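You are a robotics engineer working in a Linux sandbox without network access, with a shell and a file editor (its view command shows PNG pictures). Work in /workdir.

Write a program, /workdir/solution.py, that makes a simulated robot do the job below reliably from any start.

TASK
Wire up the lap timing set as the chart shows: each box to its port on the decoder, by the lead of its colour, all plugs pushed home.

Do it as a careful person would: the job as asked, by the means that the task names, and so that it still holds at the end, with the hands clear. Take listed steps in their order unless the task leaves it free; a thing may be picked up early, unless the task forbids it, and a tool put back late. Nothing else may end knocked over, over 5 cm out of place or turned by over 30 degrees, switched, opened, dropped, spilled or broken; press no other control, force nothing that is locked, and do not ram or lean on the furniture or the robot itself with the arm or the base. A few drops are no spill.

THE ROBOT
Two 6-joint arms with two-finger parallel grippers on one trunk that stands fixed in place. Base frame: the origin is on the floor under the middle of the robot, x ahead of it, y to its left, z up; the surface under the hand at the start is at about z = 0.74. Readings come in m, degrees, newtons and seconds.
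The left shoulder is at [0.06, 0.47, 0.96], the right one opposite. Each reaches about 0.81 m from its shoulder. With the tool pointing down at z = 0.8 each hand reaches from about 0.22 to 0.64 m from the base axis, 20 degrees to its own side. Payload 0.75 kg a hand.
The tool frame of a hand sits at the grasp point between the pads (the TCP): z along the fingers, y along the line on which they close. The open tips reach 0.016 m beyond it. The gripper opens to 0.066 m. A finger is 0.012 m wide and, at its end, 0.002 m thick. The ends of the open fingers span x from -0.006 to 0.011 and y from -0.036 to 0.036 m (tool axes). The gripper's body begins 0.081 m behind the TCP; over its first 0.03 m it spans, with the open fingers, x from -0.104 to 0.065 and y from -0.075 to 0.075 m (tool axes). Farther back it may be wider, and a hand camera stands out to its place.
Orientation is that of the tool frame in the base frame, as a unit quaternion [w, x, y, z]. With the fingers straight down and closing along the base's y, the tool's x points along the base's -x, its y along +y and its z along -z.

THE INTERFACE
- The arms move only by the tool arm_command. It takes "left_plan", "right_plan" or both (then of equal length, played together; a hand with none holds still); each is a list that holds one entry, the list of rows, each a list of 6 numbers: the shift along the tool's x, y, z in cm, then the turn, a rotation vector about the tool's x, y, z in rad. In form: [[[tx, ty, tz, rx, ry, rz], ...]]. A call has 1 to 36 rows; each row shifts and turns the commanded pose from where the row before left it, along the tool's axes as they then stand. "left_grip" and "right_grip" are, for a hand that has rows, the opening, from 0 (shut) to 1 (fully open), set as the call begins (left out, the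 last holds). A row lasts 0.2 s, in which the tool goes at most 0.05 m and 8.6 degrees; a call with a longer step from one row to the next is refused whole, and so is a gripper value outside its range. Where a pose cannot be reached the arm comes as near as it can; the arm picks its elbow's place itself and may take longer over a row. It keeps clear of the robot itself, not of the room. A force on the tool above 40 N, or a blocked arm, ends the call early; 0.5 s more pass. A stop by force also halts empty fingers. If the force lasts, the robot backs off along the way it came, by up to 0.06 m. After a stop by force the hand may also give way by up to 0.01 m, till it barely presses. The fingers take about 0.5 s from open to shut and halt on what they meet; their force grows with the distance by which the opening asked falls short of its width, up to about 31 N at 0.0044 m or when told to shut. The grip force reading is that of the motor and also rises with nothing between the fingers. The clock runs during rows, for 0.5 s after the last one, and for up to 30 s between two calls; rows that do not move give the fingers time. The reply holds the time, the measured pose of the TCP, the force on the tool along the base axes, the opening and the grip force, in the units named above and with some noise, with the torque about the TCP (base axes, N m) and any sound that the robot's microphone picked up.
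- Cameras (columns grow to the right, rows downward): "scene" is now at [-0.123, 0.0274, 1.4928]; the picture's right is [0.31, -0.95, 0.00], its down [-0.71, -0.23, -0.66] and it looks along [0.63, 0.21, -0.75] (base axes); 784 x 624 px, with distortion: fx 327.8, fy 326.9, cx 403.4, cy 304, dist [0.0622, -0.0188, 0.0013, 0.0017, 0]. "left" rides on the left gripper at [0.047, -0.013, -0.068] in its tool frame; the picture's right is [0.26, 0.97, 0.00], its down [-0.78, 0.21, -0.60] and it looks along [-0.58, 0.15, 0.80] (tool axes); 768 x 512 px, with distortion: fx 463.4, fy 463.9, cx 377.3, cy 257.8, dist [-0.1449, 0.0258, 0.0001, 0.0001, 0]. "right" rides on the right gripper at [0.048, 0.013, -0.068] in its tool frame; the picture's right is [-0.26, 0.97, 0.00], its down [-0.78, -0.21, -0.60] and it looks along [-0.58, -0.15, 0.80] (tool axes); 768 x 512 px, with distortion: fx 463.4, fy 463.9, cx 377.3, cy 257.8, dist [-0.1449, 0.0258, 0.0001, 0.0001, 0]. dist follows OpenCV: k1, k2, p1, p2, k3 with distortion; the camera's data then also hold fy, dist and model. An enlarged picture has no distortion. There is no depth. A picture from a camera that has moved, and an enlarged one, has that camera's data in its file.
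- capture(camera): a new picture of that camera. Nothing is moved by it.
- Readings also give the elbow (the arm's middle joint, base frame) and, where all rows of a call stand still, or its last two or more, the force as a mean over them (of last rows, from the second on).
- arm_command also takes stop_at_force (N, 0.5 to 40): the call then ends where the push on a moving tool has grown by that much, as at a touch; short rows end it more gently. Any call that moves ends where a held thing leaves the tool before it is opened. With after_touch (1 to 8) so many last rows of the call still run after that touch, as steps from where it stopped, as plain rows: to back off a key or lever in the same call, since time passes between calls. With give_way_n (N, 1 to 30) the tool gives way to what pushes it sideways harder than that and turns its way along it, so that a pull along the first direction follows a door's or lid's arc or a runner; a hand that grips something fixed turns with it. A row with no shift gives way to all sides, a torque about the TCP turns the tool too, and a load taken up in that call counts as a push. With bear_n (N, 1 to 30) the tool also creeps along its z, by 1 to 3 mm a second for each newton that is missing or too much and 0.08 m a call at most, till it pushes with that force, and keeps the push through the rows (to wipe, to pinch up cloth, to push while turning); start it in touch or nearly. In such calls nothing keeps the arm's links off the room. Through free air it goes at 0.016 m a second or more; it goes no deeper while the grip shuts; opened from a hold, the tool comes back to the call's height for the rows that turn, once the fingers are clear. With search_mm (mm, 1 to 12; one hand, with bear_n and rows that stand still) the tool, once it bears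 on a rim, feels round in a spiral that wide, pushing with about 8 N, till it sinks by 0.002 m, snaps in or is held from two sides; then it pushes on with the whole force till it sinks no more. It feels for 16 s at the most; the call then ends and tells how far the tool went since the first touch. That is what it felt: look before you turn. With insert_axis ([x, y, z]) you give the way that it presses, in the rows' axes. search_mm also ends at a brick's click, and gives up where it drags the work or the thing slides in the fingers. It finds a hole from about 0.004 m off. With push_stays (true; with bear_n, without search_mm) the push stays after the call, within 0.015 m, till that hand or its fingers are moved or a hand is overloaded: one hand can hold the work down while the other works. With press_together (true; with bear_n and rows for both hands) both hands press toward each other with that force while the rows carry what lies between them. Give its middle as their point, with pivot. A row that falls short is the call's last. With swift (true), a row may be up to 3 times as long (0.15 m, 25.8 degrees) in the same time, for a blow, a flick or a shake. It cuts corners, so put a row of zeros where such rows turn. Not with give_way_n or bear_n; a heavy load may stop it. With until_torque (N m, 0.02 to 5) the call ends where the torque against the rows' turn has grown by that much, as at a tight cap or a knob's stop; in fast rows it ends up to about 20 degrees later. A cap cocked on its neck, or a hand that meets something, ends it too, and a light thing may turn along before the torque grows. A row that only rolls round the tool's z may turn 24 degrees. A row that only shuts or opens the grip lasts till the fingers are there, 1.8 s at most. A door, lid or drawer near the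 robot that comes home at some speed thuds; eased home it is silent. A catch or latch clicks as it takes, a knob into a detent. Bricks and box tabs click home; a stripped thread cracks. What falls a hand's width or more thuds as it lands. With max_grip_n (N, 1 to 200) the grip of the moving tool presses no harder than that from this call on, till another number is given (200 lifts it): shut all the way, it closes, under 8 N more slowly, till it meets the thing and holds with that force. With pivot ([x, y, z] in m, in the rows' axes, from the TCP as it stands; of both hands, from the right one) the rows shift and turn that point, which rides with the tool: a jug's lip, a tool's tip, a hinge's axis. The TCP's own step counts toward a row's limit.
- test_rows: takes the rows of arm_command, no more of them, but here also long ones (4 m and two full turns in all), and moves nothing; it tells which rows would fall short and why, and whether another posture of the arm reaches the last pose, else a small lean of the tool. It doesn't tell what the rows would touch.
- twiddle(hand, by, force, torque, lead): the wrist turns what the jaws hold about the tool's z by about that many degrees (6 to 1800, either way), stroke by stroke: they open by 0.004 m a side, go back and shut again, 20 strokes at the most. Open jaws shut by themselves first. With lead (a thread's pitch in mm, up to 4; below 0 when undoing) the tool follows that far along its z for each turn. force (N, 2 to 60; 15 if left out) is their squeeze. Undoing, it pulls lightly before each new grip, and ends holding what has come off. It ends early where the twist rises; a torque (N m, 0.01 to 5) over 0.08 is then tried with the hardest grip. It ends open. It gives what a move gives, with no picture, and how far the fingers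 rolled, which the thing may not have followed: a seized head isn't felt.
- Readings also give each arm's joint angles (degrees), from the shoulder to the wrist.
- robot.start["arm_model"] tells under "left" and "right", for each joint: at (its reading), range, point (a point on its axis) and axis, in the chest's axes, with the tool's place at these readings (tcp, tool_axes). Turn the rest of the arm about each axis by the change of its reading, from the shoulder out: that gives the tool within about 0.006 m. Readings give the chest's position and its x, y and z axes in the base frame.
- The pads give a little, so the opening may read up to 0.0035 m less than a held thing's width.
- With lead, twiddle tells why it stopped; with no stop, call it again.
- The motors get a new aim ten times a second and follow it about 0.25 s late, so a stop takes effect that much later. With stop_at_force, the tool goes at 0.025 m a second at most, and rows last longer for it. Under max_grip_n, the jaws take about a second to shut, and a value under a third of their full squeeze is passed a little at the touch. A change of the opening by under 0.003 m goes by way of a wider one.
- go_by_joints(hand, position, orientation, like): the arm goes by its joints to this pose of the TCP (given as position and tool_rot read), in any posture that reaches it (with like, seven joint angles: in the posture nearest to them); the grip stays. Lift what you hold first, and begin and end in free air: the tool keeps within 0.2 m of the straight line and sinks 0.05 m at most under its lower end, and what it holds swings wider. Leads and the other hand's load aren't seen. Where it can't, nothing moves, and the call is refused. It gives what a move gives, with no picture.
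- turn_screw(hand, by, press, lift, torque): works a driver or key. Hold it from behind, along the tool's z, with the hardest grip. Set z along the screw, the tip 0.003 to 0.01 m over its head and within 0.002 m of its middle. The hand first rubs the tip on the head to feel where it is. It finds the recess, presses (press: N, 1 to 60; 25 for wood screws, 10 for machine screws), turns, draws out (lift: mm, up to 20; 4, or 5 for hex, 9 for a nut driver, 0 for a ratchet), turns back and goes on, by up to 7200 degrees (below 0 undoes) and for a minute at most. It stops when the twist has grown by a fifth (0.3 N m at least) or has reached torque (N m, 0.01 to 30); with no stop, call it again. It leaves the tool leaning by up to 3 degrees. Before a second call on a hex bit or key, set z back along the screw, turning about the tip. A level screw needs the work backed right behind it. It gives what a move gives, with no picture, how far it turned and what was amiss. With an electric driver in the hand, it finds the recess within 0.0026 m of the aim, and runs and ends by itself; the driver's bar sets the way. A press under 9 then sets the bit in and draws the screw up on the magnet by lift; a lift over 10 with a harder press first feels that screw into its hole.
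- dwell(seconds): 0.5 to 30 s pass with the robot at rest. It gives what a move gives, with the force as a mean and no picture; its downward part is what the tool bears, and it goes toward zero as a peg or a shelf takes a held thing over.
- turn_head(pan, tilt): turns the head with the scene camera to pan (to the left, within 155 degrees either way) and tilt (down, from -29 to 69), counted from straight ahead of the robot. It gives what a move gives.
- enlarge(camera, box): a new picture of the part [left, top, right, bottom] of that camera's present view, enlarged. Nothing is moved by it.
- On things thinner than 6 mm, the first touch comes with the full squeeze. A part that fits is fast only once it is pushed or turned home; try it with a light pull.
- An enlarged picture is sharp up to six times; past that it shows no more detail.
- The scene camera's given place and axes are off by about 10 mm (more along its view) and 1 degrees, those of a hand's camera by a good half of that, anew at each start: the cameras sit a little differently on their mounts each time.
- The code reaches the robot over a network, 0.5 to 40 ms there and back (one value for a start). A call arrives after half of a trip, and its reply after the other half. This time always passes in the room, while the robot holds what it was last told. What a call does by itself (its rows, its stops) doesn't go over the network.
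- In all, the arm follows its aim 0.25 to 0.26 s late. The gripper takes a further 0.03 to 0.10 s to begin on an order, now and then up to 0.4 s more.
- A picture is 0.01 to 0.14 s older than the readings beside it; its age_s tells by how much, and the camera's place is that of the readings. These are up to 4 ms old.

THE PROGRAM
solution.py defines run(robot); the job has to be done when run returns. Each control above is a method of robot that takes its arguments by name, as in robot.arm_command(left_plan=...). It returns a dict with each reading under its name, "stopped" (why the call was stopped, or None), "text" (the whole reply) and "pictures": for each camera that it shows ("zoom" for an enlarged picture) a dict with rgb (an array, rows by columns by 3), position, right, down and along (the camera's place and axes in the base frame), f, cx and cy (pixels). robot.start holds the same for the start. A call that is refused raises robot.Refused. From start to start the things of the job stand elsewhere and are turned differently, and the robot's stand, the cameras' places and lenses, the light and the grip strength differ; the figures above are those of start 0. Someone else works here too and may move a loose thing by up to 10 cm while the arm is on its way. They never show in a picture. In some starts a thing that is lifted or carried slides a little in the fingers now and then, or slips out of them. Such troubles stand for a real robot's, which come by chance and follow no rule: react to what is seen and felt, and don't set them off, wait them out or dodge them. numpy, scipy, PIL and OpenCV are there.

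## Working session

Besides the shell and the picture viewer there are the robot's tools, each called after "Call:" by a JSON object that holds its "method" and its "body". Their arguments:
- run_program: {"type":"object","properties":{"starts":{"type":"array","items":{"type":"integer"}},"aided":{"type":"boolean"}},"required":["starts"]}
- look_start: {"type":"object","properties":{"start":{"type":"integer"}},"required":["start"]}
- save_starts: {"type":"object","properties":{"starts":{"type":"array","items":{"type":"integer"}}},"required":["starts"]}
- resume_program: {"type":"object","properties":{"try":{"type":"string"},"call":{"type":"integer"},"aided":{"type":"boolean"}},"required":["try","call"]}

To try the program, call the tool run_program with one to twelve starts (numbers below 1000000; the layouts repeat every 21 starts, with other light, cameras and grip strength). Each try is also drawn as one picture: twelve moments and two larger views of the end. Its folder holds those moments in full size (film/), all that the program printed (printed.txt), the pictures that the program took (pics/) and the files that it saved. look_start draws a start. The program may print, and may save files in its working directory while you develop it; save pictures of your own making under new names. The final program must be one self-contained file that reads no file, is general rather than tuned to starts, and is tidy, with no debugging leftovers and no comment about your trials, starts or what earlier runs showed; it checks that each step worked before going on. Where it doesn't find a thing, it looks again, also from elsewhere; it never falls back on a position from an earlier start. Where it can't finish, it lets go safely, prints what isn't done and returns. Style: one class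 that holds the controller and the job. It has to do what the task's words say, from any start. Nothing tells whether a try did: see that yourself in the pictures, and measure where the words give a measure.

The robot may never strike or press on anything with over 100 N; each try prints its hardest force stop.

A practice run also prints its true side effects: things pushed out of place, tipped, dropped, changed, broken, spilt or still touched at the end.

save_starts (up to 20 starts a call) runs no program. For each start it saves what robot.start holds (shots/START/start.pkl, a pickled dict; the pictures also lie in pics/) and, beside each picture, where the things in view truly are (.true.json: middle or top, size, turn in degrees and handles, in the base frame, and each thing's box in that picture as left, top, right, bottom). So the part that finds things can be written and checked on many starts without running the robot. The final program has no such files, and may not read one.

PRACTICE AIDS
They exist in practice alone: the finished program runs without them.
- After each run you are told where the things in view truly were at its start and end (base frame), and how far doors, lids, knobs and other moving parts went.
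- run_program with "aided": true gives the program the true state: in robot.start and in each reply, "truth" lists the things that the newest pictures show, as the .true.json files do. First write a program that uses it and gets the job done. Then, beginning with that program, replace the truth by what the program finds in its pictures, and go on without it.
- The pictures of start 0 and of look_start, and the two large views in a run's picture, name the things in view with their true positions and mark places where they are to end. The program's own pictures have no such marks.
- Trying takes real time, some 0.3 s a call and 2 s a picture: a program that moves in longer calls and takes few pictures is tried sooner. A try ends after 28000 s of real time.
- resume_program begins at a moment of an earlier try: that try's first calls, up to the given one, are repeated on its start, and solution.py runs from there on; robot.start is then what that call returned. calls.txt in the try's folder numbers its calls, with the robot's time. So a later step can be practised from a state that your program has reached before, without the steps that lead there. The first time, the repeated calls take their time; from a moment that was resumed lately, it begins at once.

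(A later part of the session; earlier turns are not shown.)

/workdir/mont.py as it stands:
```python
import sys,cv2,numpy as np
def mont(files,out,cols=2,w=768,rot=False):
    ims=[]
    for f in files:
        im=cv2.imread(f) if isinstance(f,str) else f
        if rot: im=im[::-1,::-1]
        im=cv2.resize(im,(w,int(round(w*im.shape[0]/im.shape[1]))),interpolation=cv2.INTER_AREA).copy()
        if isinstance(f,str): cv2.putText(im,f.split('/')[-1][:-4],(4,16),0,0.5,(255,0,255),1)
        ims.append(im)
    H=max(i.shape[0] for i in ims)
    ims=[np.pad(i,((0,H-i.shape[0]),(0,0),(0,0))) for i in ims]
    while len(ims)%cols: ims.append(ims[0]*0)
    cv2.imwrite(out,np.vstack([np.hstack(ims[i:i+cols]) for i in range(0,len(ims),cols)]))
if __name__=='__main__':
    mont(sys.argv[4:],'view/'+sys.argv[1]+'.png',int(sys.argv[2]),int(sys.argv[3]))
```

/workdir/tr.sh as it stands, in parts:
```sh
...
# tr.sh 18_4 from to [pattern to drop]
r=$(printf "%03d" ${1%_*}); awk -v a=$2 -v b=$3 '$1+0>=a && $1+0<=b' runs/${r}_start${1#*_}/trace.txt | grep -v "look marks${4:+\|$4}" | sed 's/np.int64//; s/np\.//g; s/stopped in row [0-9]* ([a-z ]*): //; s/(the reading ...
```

View /workdir/view/a.png

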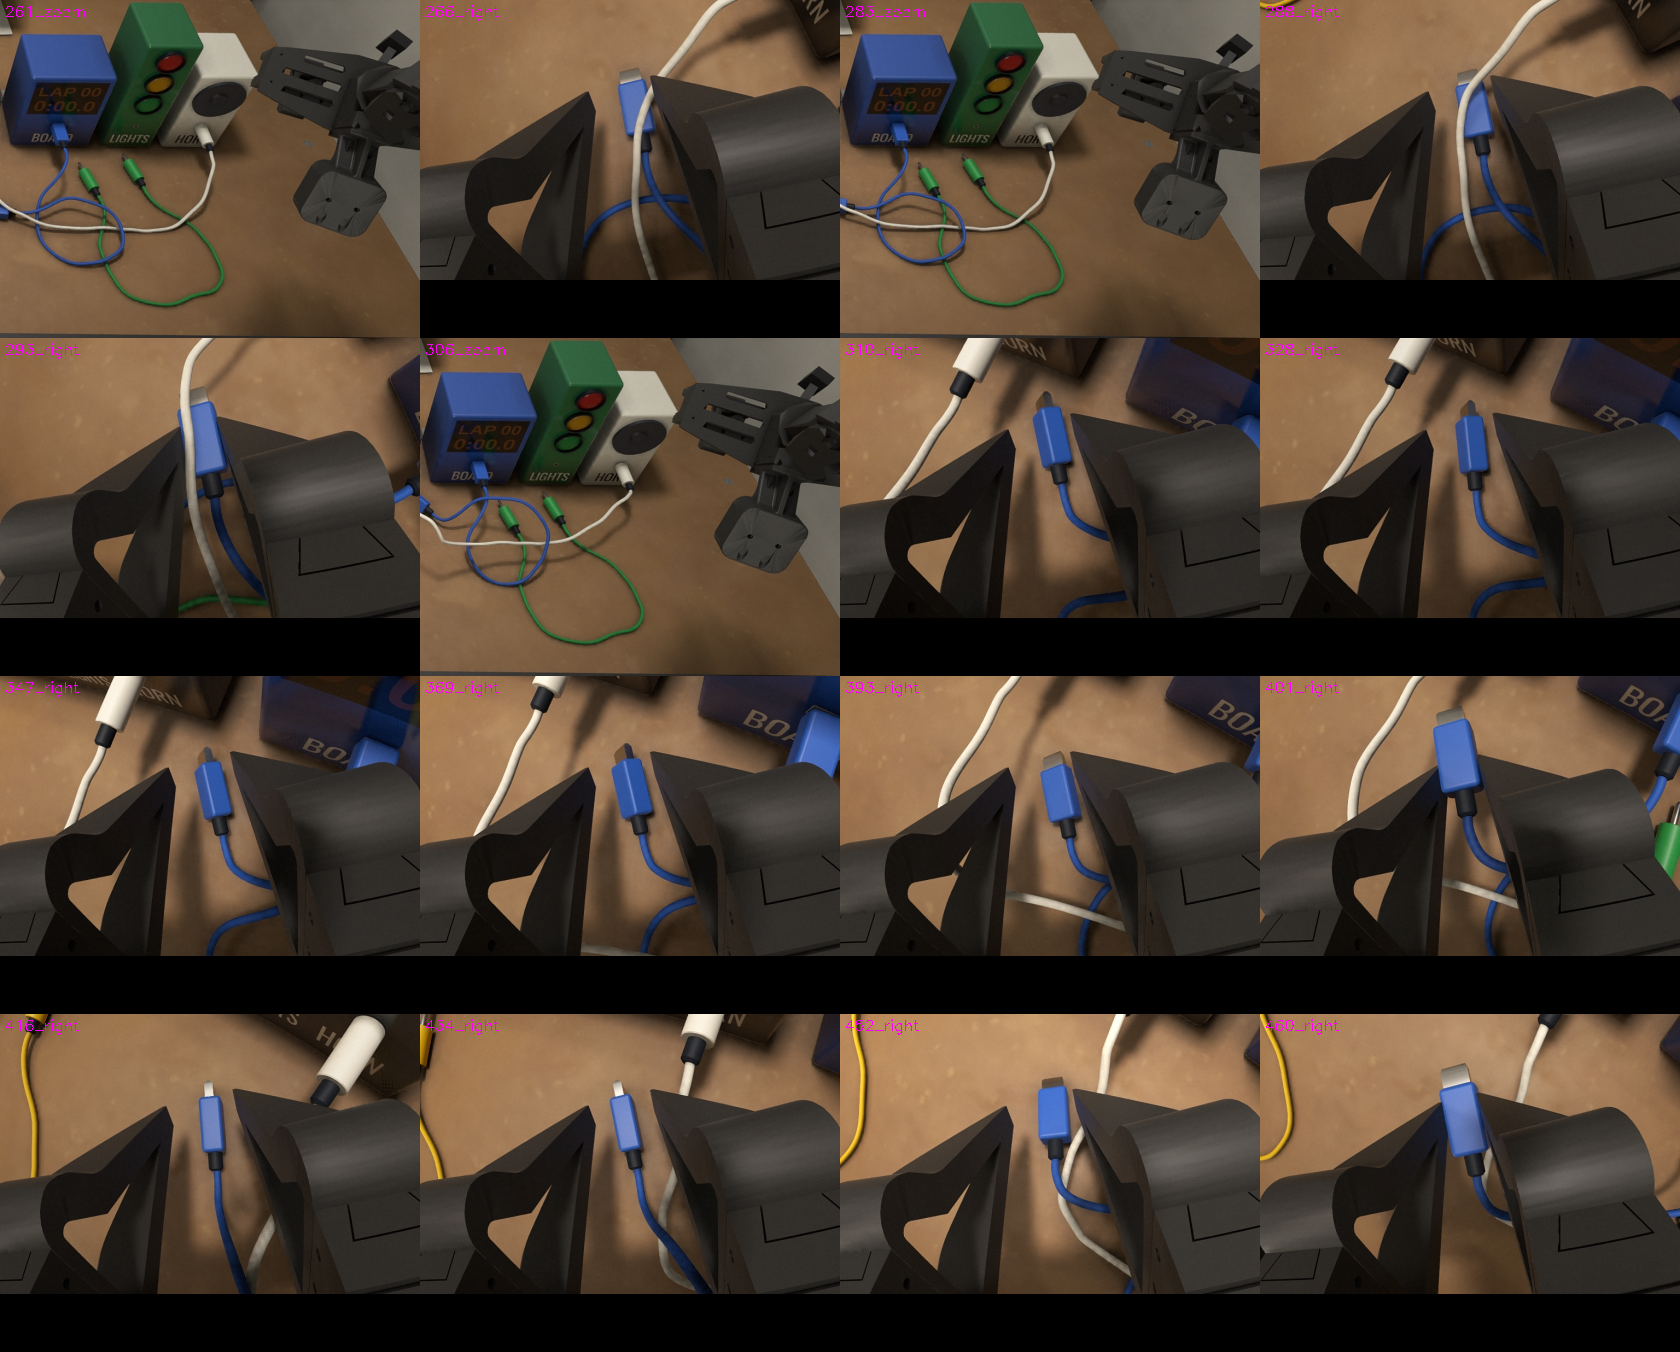

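Call:
{"method": "run_program", "body": {"starts": [146,147,148,149,150,151,152,153,154,155,156,157], "aided": false}}

```text
start 146: the program ran to its end; ended at 570 s after 483 calls; force stops 1, the hardest at 40 N; side effects: none; picture: runs/031_start146/film.png
truly, at the start (base frame, m): yellow lead middle [0.278, 0.153, 0.744]; yellow plug middle [0.398, 0.208, 0.747], turned -75.0 degrees; yellow plug middle [0.402, 0.137, 0.747], turned -84.0 degrees; red lead middle [0.287, 0.264, 0.743]; red plug middle [0.397, 0.304, 0.747], turned -88.0 degrees; red plug middle [0.398, 0.235, 0.747], turned -81.0 degrees; blue lead middle [0.301, -0.114, 0.743]; blue plug middle [0.414, -0.08, 0.746], turned -91.0 degrees; blue plug middle [0.413, -0.144, 0.746], turned -92.0 degrees; green lead middle [0.261, -0.345, 0.743]; green plug middle [0.379, -0.347, 0.747], turned -106.0 degrees; green plug middle [0.361, -0.408, 0.747], turned -106.0 degrees; white lead middle [0.304, 0.035, 0.744]; white plug middle [0.41, 0.082, 0.747], turned -85.0 degrees; white plug middle [0.424, 0.018, 0.747], turned -82.0 degrees
truly, at the end (base frame, m): yellow lead middle [0.366, 0.228, 0.76]; yellow plug middle [0.475, 0.37, 0.785], turned -90.0 degrees; yellow plug middle [0.475, 0.1, 0.785], turned -90.0 degrees; red lead middle [0.367, 0.168, 0.758]; red plug middle [0.465, 0.235, 0.785], turned -89.0 degrees; red plug middle [0.464, 0.05, 0.785], turned -90.0 degrees; blue lead middle [0.361, -0.109, 0.758]; blue plug middle [0.464, -0.001, 0.785], turned -89.0 degrees; blue plug middle [0.464, -0.215, 0.785], turned -91.0 degrees; green lead middle [0.368, -0.186, 0.757]; green plug middle [0.467, -0.05, 0.785], turned -90.0 degrees; green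 plug middle [0.467, -0.318, 0.785], turned -91.0 degrees; white lead middle [0.372, -0.249, 0.762]; white plug middle [0.467, -0.1, 0.785], turned -89.0 degrees; white plug middle [0.467, -0.402, 0.785], turned -91.0 degrees

start 147: the program ran to its end; ended at 630 s after 514 calls; force stops 3, the hardest at 40 N; side effects: none; picture: runs/031_start147/film.png
truly, at the start (base frame, m): yellow lead middle [0.354, 0.204, 0.743]; yellow plug middle [0.48, 0.197, 0.747], turned -108.0 degrees; yellow plug middle [0.46, 0.136, 0.747], turned -108.0 degrees; red lead middle [0.273, 0.373, 0.742]; red plug middle [0.376, 0.428, 0.747], turned -78.0 degrees; red plug middle [0.389, 0.366, 0.747], turned -78.0 degrees; blue lead middle [0.283, -0.127, 0.743]; blue plug middle [0.383, -0.069, 0.746], turned -76.0 degrees; blue plug middle [0.399, -0.131, 0.746], turned -77.0 degrees; green lead middle [0.342, -0.228, 0.743]; green plug middle [0.449, -0.177, 0.747], turned -79.0 degrees; green plug middle [0.46, -0.239, 0.747], turned -80.0 degrees; white lead middle [0.344, 0.011, 0.743]; white plug middle [0.444, 0.075, 0.747], turned -73.0 degrees; white plug middle [0.462, 0.014, 0.747], turned -73.0 degrees
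truly, at the end (base frame, m): yellow lead middle [0.417, 0.283, 0.762]; yellow plug middle [0.525, 0.42, 0.785], turned -90.0 degrees; yellow plug middle [0.525, 0.15, 0.785], turned -90.0 degrees; red lead middle [0.407, 0.193, 0.759]; red plug middle [0.515, 0.285, 0.785], turned -89.0 degrees; red plug middle [0.514, 0.1, 0.785], turned -90.0 degrees; blue lead middle [0.42, -0.076, 0.757]; blue plug middle [0.514, 0.05, 0.785], turned -90.0 degrees; blue plug middle [0.514, -0.165, 0.785], turned -90.0 degrees; green lead middle [0.417, -0.134, 0.756]; green plug middle [0.517, 0.0, 0.785], turned -88.0 degrees; green plug middle [0.517, -0.268, 0.785], turned -91.0 degrees; white lead middle [0.424, -0.198, 0.76]; white plug middle [0.517, -0.05, 0.785], turned -89.0 degrees; white plug middle [0.517, -0.352, 0.785], turned -91.0 degrees

start 148: the program ran to its end; ended at 625 s after 518 calls; force stops 1, the hardest at 40 N; side effects: none; picture: runs/031_start148/film.png
truly, at the start (base frame, m): yellow lead middle [0.338, 0.115, 0.743]; yellow plug middle [0.434, 0.197, 0.747], turned -64.0 degrees; yellow plug middle [0.462, 0.139, 0.747], turned -64.0 degrees; red lead middle [0.341, 0.308, 0.743]; red plug middle [0.439, 0.372, 0.747], turned -73.0 degrees; red plug middle [0.457, 0.311, 0.747], turned -73.0 degrees; blue lead middle [0.347, -0.282, 0.743]; blue plug middle [0.448, -0.236, 0.746], turned -72.0 degrees; blue plug middle [0.467, -0.297, 0.746], turned -72.0 degrees; green lead middle [0.254, -0.375, 0.74]; green plug middle [0.37, -0.359, 0.747], turned -97.0 degrees; green plug middle [0.363, -0.42, 0.747], turned -97.0 degrees; white lead middle [0.342, -0.128, 0.743]; white plug middle [0.449, -0.078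, 0.747], turned -81.0 degrees; white plug middle [0.46, -0.141, 0.747], turned -81.0 degrees
truly, at the end (base frame, m): yellow lead middle [0.416, 0.174, 0.761]; yellow plug middle [0.525, 0.32, 0.785], turned -90.0 degrees; yellow plug middle [0.525, 0.05, 0.785], turned -90.0 degrees; red lead middle [0.413, 0.109, 0.763]; red plug middle [0.515, 0.185, 0.785], turned -89.0 degrees; red plug middle [0.515, 0.0, 0.785], turned -90.0 degrees; blue lead middle [0.412, -0.151, 0.756]; blue plug middle [0.514, -0.051, 0.785], turned -88.0 degrees; blue plug middle [0.514, -0.265, 0.785], turned -91.0 degrees; green lead middle [0.418, -0.239, 0.758]; green plug middle [0.517, -0.1, 0.785], turned -90.0 degrees; green plug middle [0.517, -0.368, 0.785], turned -90.0 degrees; white lead middle [0.424, -0.299, 0.759]; white plug middle [0.517, -0.15, 0.785], turned -89.0 degrees; white plug middle [0.517, -0.452, 0.785], turned -91.0 degrees
red lead, decoder end: the plug has slid in the fingers

start 149: the program ran to its end; ended at 681 s after 547 calls; force stops 0; side effects: none; picture: runs/031_start149/film.png
truly, at the start (base frame, m): yellow lead middle [0.265, 0.171, 0.742]; yellow plug middle [0.377, 0.229, 0.747], turned -77.0 degrees; yellow plug middle [0.391, 0.167, 0.747], turned -77.0 degrees; red lead middle [0.356, 0.44, 0.743]; red plug middle [0.47, 0.418, 0.747], turned -117.0 degrees; red plug middle [0.441, 0.361, 0.747], turned -117.0 degrees; blue lead middle [0.354, -0.2, 0.743]; blue plug middle [0.432, -0.114, 0.746], turned -59.0 degrees; blue plug middle [0.466, -0.169, 0.746], turned -59.0 degrees; green lead middle [0.302, -0.362, 0.743]; green plug middle [0.395, -0.288, 0.747], turned -67.0 degrees; green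 plug middle [0.42, -0.347, 0.747], turned -67.0 degrees; white lead middle [0.348, 0.02, 0.743]; white plug middle [0.451, 0.077, 0.747], turned -77.0 degrees; white plug middle [0.466, 0.015, 0.747], turned -77.0 degrees
truly, at the end (base frame, m): yellow lead middle [0.461, 0.236, 0.787]; yellow plug middle [0.525, 0.42, 0.785], turned -89.0 degrees; yellow plug middle [0.525, 0.15, 0.785], turned -90.0 degrees; red lead middle [0.406, 0.183, 0.766]; red plug middle [0.515, 0.1, 0.785], turned 90.0 degrees; red plug middle [0.515, 0.285, 0.785], turned -90.0 degrees; blue lead middle [0.411, -0.06, 0.758]; blue plug middle [0.514, 0.049, 0.785], turned -89.0 degrees; blue plug middle [0.514, -0.165, 0.785], turned -91.0 degrees; green lead middle [0.418, -0.133, 0.757]; green plug middle [0.517, -0.001, 0.785], turned -88.0 degrees; green plug middle [0.517, -0.268, 0.785], turned -91.0 degrees; white lead middle [0.423, -0.2, 0.761]; white plug middle [0.517, -0.05, 0.785], turned -89.0 degrees; white plug middle [0.517, -0.352, 0.785], turned -91.0 degrees

start 150: the program ran to its end; ended at 651 s after 520 calls; force stops 2, the hardest at 40 N; side effects: none; picture: runs/031_start150/film.png
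truly, at the start (base frame, m): yellow lead middle [0.271, 0.228, 0.743]; yellow plug middle [0.389, 0.27, 0.747], turned -85.0 degrees; yellow plug middle [0.395, 0.207, 0.747], turned -85.0 degrees; red lead middle [0.318, 0.409, 0.743]; red plug middle [0.432, 0.382, 0.747], turned -120.0 degrees; red plug middle [0.4, 0.327, 0.747], turned -120.0 degrees; blue lead middle [0.288, -0.056, 0.743]; blue plug middle [0.399, -0.088, 0.747], turned -122.0 degrees; blue plug middle [0.366, -0.142, 0.746], turned -120.0 degrees; green lead middle [0.309, -0.32, 0.743]; green plug middle [0.427, -0.307, 0.747], turned -99.0 degrees; green plug middle [0.416, -0.37, 0.747], turned -99.0 degrees; white lead middle [0.295, -0.029, 0.744]; white plug middle [0.384, 0.054, 0.747], turned -60.0 degrees; white plug middle [0.41, -0.004, 0.747], turned -67.0 degrees
truly, at the end (base frame, m): yellow lead middle [0.367, 0.283, 0.758]; yellow plug middle [0.475, 0.42, 0.785], turned -90.0 degrees; yellow plug middle [0.474, 0.15, 0.785], turned -90.0 degrees; red lead middle [0.357, 0.194, 0.758]; red plug middle [0.465, 0.285, 0.785], turned -89.0 degrees; red plug middle [0.465, 0.1, 0.785], turned -89.0 degrees; blue lead middle [0.363, -0.071, 0.756]; blue plug middle [0.464, 0.049, 0.785], turned -88.0 degrees; blue plug middle [0.464, -0.165, 0.784], turned -90.0 degrees; green lead middle [0.397, -0.148, 0.77]; green plug middle [0.467, -0.268, 0.785], turned -91.0 degrees; green plug middle [0.467, 0.0, 0.785], turned -90.0 degrees; white lead middle [0.374, -0.203, 0.76]; white plug middle [0.467, -0.05, 0.785], turned -89.0 degrees; white plug middle [0.467, -0.352, 0.785], turned -91.0 degrees
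green lead, box end: a cable hangs on the plug

start 151: the program ran to its end; ended at 587 s after 478 calls; force stops 1, the hardest at 40 N; side effects: none; picture: runs/031_start151/film.png
truly, at the start (base frame, m): yellow lead middle [0.283, 0.255, 0.743]; yellow plug middle [0.408, 0.235, 0.747], turned -115.0 degrees; yellow plug middle [0.382, 0.176, 0.747], turned -114.0 degrees; red lead middle [0.305, 0.374, 0.744]; red plug middle [0.422, 0.377, 0.747], turned -104.0 degrees; red plug middle [0.405, 0.314, 0.747], turned -105.0 degrees; blue lead middle [0.276, -0.072, 0.742]; blue plug middle [0.386, -0.035, 0.746], turned -87.0 degrees; blue plug middle [0.389, -0.099, 0.746], turned -87.0 degrees; green lead middle [0.291, -0.332, 0.743]; green plug middle [0.389, -0.266, 0.747], turned -72.0 degrees; green plug middle [0.409, -0.327, 0.747], turned -72.0 degrees; white lead middle [0.324, 0.122, 0.743]; white plug middle [0.446, 0.105, 0.747], turned -121.0 degrees; white plug middle [0.413, 0.051, 0.747], turned -121.0 degrees
truly, at the end (base frame, m): yellow lead middle [0.417, 0.283, 0.762]; yellow plug middle [0.525, 0.42, 0.785], turned -90.0 degrees; yellow plug middle [0.525, 0.15, 0.785], turned -90.0 degrees; red lead middle [0.408, 0.192, 0.76]; red plug middle [0.515, 0.285, 0.786], turned -90.0 degrees; red plug middle [0.515, 0.1, 0.785], turned -90.0 degrees; blue lead middle [0.411, -0.056, 0.758]; blue plug middle [0.514, 0.05, 0.785], turned -90.0 degrees; blue plug middle [0.514, -0.164, 0.785], turned -92.0 degrees; green lead middle [0.418, -0.131, 0.759]; green plug middle [0.517, 0.0, 0.785], turned -90.0 degrees; green plug middle [0.517, -0.268, 0.785], turned -90.0 degrees; white lead middle [0.422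, -0.203, 0.762]; white plug middle [0.517, -0.05, 0.785], turned -90.0 degrees; white plug middle [0.517, -0.352, 0.785], turned -91.0 degrees

start 152: the program ran to its end; ended at 602 s after 475 calls; force stops 0; side effects: none; picture: runs/031_start152/film.png
truly, at the start (base frame, m): yellow lead middle [0.32, 0.056, 0.743]; yellow plug middle [0.423, 0.129, 0.747], turned -70.0 degrees; yellow plug middle [0.444, 0.073, 0.747], turned -65.0 degrees; red lead middle [0.337, 0.223, 0.743]; red plug middle [0.446, 0.264, 0.747], turned -85.0 degrees; red plug middle [0.451, 0.2, 0.747], turned -85.0 degrees; blue lead middle [0.319, -0.168, 0.743]; blue plug middle [0.431, -0.2, 0.746], turned -122.0 degrees; blue plug middle [0.397, -0.254, 0.746], turned -122.0 degrees; green lead middle [0.258, -0.436, 0.741]; green plug middle [0.345, -0.355, 0.747], turned -63.0 degrees; green plug middle [0.374, -0.411, 0.747], turned -63.0 degrees; white lead middle [0.32, 0.0, 0.745]; white plug middle [0.438, 0.019, 0.747], turned -92.0 degrees; white plug middle [0.43, -0.041, 0.747], turned -97.0 degrees
truly, at the end (base frame, m): yellow lead middle [0.417, 0.18, 0.759]; yellow plug middle [0.525, 0.32, 0.785], turned -90.0 degrees; yellow plug middle [0.524, 0.05, 0.785], turned -90.0 degrees; red lead middle [0.407, 0.102, 0.758]; red plug middle [0.515, 0.185, 0.786], turned -90.0 degrees; red plug middle [0.514, 0.001, 0.786], turned -92.0 degrees; blue lead middle [0.411, -0.16, 0.758]; blue plug middle [0.514, -0.05, 0.786], turned -90.0 degrees; blue plug middle [0.514, -0.265, 0.785], turned -90.0 degrees; green lead middle [0.421, -0.238, 0.757]; green plug middle [0.517, -0.1, 0.785], turned -90.0 degrees; green plug middle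 [0.517, -0.368, 0.785], turned -90.0 degrees; white lead middle [0.422, -0.298, 0.762]; white plug middle [0.517, -0.15, 0.785], turned -90.0 degrees; white plug middle [0.517, -0.452, 0.785], turned -91.0 degrees

start 153: the program ran to its end; ended at 580 s after 467 calls; force stops 0; side effects: none; picture: runs/031_start153/film.png
truly, at the start (base frame, m): yellow lead middle [0.313, 0.174, 0.744]; yellow plug middle [0.427, 0.225, 0.747], turned -79.0 degrees; yellow plug middle [0.442, 0.166, 0.747], turned -84.0 degrees; red lead middle [0.314, 0.389, 0.743]; red plug middle [0.43, 0.384, 0.747], turned -108.0 degrees; red plug middle [0.41, 0.324, 0.747], turned -108.0 degrees; blue lead middle [0.347, -0.046, 0.743]; blue plug middle [0.461, -0.027, 0.746], turned -96.0 degrees; blue plug middle [0.454, -0.09, 0.746], turned -96.0 degrees; green lead middle [0.356, -0.253, 0.743]; green plug middle [0.453, -0.185, 0.747], turned -70.0 degrees; green plug middle [0.475, -0.245, 0.747], turned -70.0 degrees; white lead middle [0.336, 0.136, 0.743]; white plug middle [0.455, 0.103, 0.747], turned -121.0 degrees; white plug middle [0.406, 0.044, 0.747], turned -122.0 degrees
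truly, at the end (base frame, m): yellow lead middle [0.417, 0.282, 0.76]; yellow plug middle [0.525, 0.42, 0.785], turned -90.0 degrees; yellow plug middle [0.525, 0.15, 0.785], turned -90.0 degrees; red lead middle [0.406, 0.196, 0.761]; red plug middle [0.515, 0.285, 0.785], turned -90.0 degrees; red plug middle [0.515, 0.1, 0.785], turned -91.0 degrees; blue lead middle [0.411, -0.059, 0.759]; blue plug middle [0.514, 0.051, 0.786], turned -92.0 degrees; blue plug middle [0.514, -0.165, 0.785], turned -90.0 degrees; green lead middle [0.419, -0.144, 0.76]; green plug middle [0.517, 0.0, 0.785], turned -89.0 degrees; green plug middle [0.517, -0.268, 0.785], turned -90.0 degrees; white lead middle [0.421, -0.195, 0.764]; white plug middle [0.517, -0.05, 0.785], turned -89.0 degrees; white plug middle [0.517, -0.352, 0.785], turned -91.0 degrees
white lead, decoder end: the plug does not sit well in the fingers

start 154: the program ran to its end; ended at 614 s after 500 calls; force stops 0; side effects: none; picture: runs/031_start154/film.png
truly, at the start (base frame, m): yellow lead middle [0.333, 0.065, 0.744]; yellow plug middle [0.445, 0.123, 0.747], turned -73.0 degrees; yellow plug middle [0.461, 0.061, 0.747], turned -81.0 degrees; red lead middle [0.373, 0.335, 0.743]; red plug middle [0.483, 0.298, 0.747], turned -125.0 degrees; red plug middle [0.446, 0.246, 0.747], turned -125.0 degrees; blue lead middle [0.338, -0.231, 0.743]; blue plug middle [0.436, -0.167, 0.746], turned -73.0 degrees; blue plug middle [0.454, -0.229, 0.746], turned -73.0 degrees; green lead middle [0.364, -0.375, 0.743]; green plug middle [0.476, -0.414, 0.747], turned -125.0 degrees; green plug middle [0.44, -0.467, 0.747], turned -125.0 degrees; white lead middle [0.367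, -0.039, 0.743]; white plug middle [0.477, 0.006, 0.747], turned -84.0 degrees; white plug middle [0.484, -0.058, 0.747], turned -84.0 degrees
truly, at the end (base frame, m): yellow lead middle [0.417, 0.182, 0.76]; yellow plug middle [0.525, 0.32, 0.785], turned -90.0 degrees; yellow plug middle [0.525, 0.05, 0.785], turned -90.0 degrees; red lead middle [0.406, 0.095, 0.76]; red plug middle [0.515, 0.185, 0.785], turned -89.0 degrees; red plug middle [0.514, 0.001, 0.785], turned -94.0 degrees; blue lead middle [0.411, -0.16, 0.757]; blue plug middle [0.514, -0.05, 0.786], turned -90.0 degrees; blue plug middle [0.514, -0.265, 0.785], turned -90.0 degrees; green lead middle [0.42, -0.235, 0.757]; green plug middle [0.517, -0.1, 0.785], turned -90.0 degrees; green plug middle [0.517, -0.368, 0.785], turned -90.0 degrees; white lead middle [0.422, -0.298, 0.761]; white plug middle [0.516, -0.15, 0.785], turned -89.0 degrees; white plug middle [0.517, -0.452, 0.785], turned -90.0 degrees

start 155: the program ran to its end; ended at 615 s after 512 calls; force stops 5, the hardest at 40 N; side effects: none; picture: runs/031_start155/film.png
truly, at the start (base frame, m): yellow lead middle [0.244, 0.168, 0.744]; yellow plug middle [0.364, 0.207, 0.747], turned -87.0 degrees; yellow plug middle [0.368, 0.139, 0.747], turned -87.0 degrees; red lead middle [0.316, 0.344, 0.743]; red plug middle [0.414, 0.408, 0.747], turned -73.0 degrees; red plug middle [0.432, 0.347, 0.747], turned -73.0 degrees; blue lead middle [0.31, -0.199, 0.744]; blue plug middle [0.395, -0.119, 0.746], turned -63.0 degrees; blue plug middle [0.422, -0.177, 0.746], turned -64.0 degrees; green lead middle [0.282, -0.316, 0.743]; green plug middle [0.393, -0.281, 0.747], turned -86.0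 degrees; green plug middle [0.399, -0.339, 0.747], turned -87.0 degrees; white lead middle [0.26, 0.032, 0.744]; white plug middle [0.372, 0.058, 0.747], turned -96.0 degrees; white plug middle [0.374, -0.006, 0.747], turned -92.0 degrees
truly, at the end (base frame, m): yellow lead middle [0.384, 0.23, 0.763]; yellow plug middle [0.475, 0.37, 0.785], turned -90.0 degrees; yellow plug middle [0.474, 0.1, 0.785], turned 90.0 degrees; red lead middle [0.357, 0.139, 0.759]; red plug middle [0.465, 0.235, 0.785], turned -89.0 degrees; red plug middle [0.465, 0.05, 0.785], turned -90.0 degrees; blue lead middle [0.361, -0.111, 0.758]; blue plug middle [0.464, -0.001, 0.785], turned -89.0 degrees; blue plug middle [0.464, -0.215, 0.785], turned -90.0 degrees; green lead middle [0.372, -0.197, 0.758]; green plug middle [0.466, -0.05, 0.785], turned -90.0 degrees; green plug middle [0.467, -0.318, 0.785], turned -90.0 degrees; white lead middle [0.373, -0.243, 0.763]; white plug middle [0.466, -0.1, 0.785], turned -89.0 degrees; white plug middle [0.467, -0.402, 0.785], turned -91.0 degrees
yellow lead, decoder end: the plug has swung in the fingers
red lead, box end: a cable hangs on the plug

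start 156: the program ran to its end; ended at 755 s after 612 calls; force stops 3, the hardest at 40 N; side effects: none; picture: runs/031_start156/film.png
truly, at the start (base frame, m): yellow lead middle [0.254, 0.237, 0.743]; yellow plug middle [0.374, 0.195, 0.747], turned -121.0 degrees; yellow plug middle [0.339, 0.144, 0.747], turned -124.0 degrees; red lead middle [0.306, 0.32, 0.744]; red plug middle [0.423, 0.33, 0.747], turned -102.0 degrees; red plug middle [0.408, 0.268, 0.747], turned -100.0 degrees; blue lead middle [0.276, -0.209, 0.743]; blue plug middle [0.391, -0.191, 0.746], turned -97.0 degrees; blue plug middle [0.383, -0.254, 0.746], turned -97.0 degrees; green lead middle [0.3, -0.399, 0.743]; green plug middle [0.395, -0.329, 0.747], turned -70.0 degrees; green plug middle [0.418, -0.389, 0.747], turned -70.0 degrees; white lead middle [0.285, -0.06, 0.743]; white plug middle [0.403, -0.047, 0.747], turned -99.0 degrees; white plug middle [0.393, -0.11, 0.747], turned -99.0 degrees
truly, at the end (base frame, m): yellow lead middle [0.367, 0.233, 0.759]; yellow plug middle [0.475, 0.37, 0.785], turned -90.0 degrees; yellow plug middle [0.474, 0.1, 0.785], turned -90.0 degrees; red lead middle [0.359, 0.145, 0.759]; red plug middle [0.465, 0.235, 0.785], turned -90.0 degrees; red plug middle [0.465, 0.05, 0.785], turned -89.0 degrees; blue lead middle [0.376, -0.095, 0.763]; blue plug middle [0.464, 0.0, 0.785], turned -89.0 degrees; blue plug middle [0.464, -0.215, 0.786], turned -91.0 degrees; green lead middle [0.401, -0.195, 0.778]; green plug middle [0.467, -0.318, 0.785], turned -90.0 degrees; green plug middle [0.467, -0.05, 0.785], turned -91.0 degrees; white lead middle [0.392, -0.222, 0.761]; white plug middle [0.467, -0.1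, 0.785], turned -89.0 degrees; white plug middle [0.467, -0.402, 0.785], turned -91.0 degrees
green lead, decoder end: a cable hangs on the plug
green lead, decoder end: the plug is not where it was seen
green lead, decoder end: a cable hangs on the plug
blue lead, box end: a cable hangs on the plug
blue lead, box end: a cable hangs on the plug

start 157: the program ran to its end; ended at 619 s after 501 calls; force stops 1, the hardest at 40 N; side effects: none; picture: runs/031_start157/film.png
truly, at the start (base frame, m): yellow lead middle [0.32, 0.095, 0.745]; yellow plug middle [0.416, 0.16, 0.747], turned -76.0 degrees; yellow plug middle [0.455, 0.107, 0.747], turned -70.0 degrees; red lead middle [0.3, 0.224, 0.743]; red plug middle [0.384, 0.302, 0.747], turned -61.0 degrees; red plug middle [0.415, 0.247, 0.747], turned -69.0 degrees; blue lead middle [0.314, -0.187, 0.743]; blue plug middle [0.428, -0.206, 0.746], turned -116.0 degrees; blue plug middle [0.401, -0.263, 0.746], turned -116.0 degrees; green lead middle [0.354, -0.314, 0.743]; green plug middle [0.477, -0.272, 0.747], turned -121.0 degrees; green plug middle [0.444, -0.326, 0.747], turned -121.0 degrees; white lead middle [0.347, 0.033, 0.743]; white plug middle [0.461, -0.001, 0.747], turned -122.0 degrees; white plug middle [0.426, -0.055, 0.747], turned -122.0 degrees
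truly, at the end (base frame, m): yellow lead middle [0.423, 0.191, 0.778]; yellow plug middle [0.525, 0.32, 0.785], turned 91.0 degrees; yellow plug middle [0.525, 0.05, 0.785], turned 90.0 degrees; red lead middle [0.407, 0.093, 0.761]; red plug middle [0.515, 0.185, 0.785], turned -89.0 degrees; red plug middle [0.515, 0.0, 0.785], turned -90.0 degrees; blue lead middle [0.411, -0.158, 0.758]; blue plug middle [0.514, -0.05, 0.785], turned -91.0 degrees; blue plug middle [0.514, -0.265, 0.786], turned -91.0 degrees; green lead middle [0.421, -0.254, 0.765]; green plug middle [0.517, -0.1, 0.785], turned -90.0 degrees; green plug middle [0.517, -0.368, 0.785], turned -90.0 degrees; white lead middle [0.424, -0.29, 0.768]; white plug middle [0.517, -0.15, 0.785], turned -89.0 degrees; white plug middle [0.517, -0.452, 0.785], turned -90.0 degrees
```

```bash
cd /workdir; cmp solution.py runs/031_start157/solution.py && cmp solution.py runs/030_start134/solution.py && echo "same file as tried"
echo "refusals in logged runs:"; grep -h REFUSED runs/02[0-8]_start*/trace.txt | cut -d' ' -f3 | sort | uniq -c
echo "file access / aids / leftovers:"; grep -n -i -E "open\(|pickle|imread|imwrite|truth|/workdir|debug|todo|trial|run [0-9]|start [0-9]" solution.py
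grep -n "print(" solution.py; grep -c "Not done" runs/03[01]_start*/printed.txt | grep -v ":0"
cat runs/03[01]_start*/printed.txt | sed 's/^[a-z]* lead, [a-z]* end: //; s/stopped in row [0-9]* ([a-z ]*): //; s/the \(left\|right\) //' | cut -c1-60 | sort | uniq -c | sort -rn
echo "starts with a plug lost from the fingers:"; grep -l -E "left the tool|slipped" runs/03[01]_start*/printed.txt
python3 - <<'E'
import glob,cv2
from mont import mont
ims=[]
for s,r in ((141,30),(149,31),(156,31),(157,31)):
    f=sorted(glob.glob(f'runs/{r:03d}_start{s}/film/*.png'))[-1]; im=cv2.imread(f); h,w=im.shape[:2]
    im=cv2.resize(im[int(.36*h):int(.68*h),int(.22*w):int(.82*w)],None,fx=2,fy=2,interpolation=cv2.INTER_CUBIC); cv2.putText(im,str(s),(5,28),0,1,(255,0,255),2); ims.append(im)
mont(ims,'view/a.png',2,760)
E
```

```text
same file as tried
refusals in logged runs:
file access / aids / leftovers:
1542:            print(f"{port[0]} lead, {port[1]} end: {setback}")
1576:                print(f"{port[0]} lead, {port[1]} end: {setback}")
1590:            print(f"Stopping: {setback}")
1592:            print(f"Not done: the {colour} lead is not plugged home in the {side}.")
     10 a cable hangs on the plug
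      7 the plug lay on its edge
      3 the plug has swung in the fingers
      2 the plug does not sit well in the fingers
      2 hand cannot bring the plug to its port
      2 arm: the held thing left the tool; the commanded pose is now
      2 arm: the force on the tool passed its limit at 40 N (the rea
      1 the plug lies out of hand's reach
      1 the plug is not where it was seen
      1 the plug has slipped out of the fingers
      1 the plug has slid in the fingers
      1 the plug does not go into its port
starts with a plug lost from the fingers:
runs/030_start136/printed.txt
runs/030_start143/printed.txt
runs/030_start144/printed.txt
```

View /workdir/view/a.png

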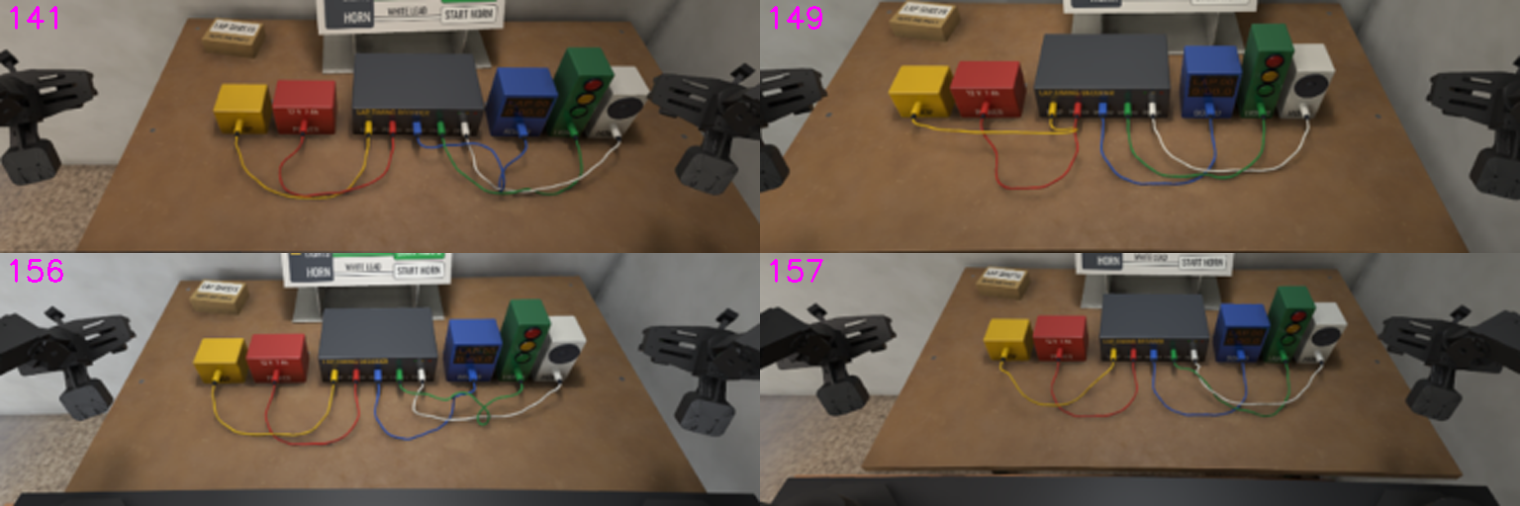

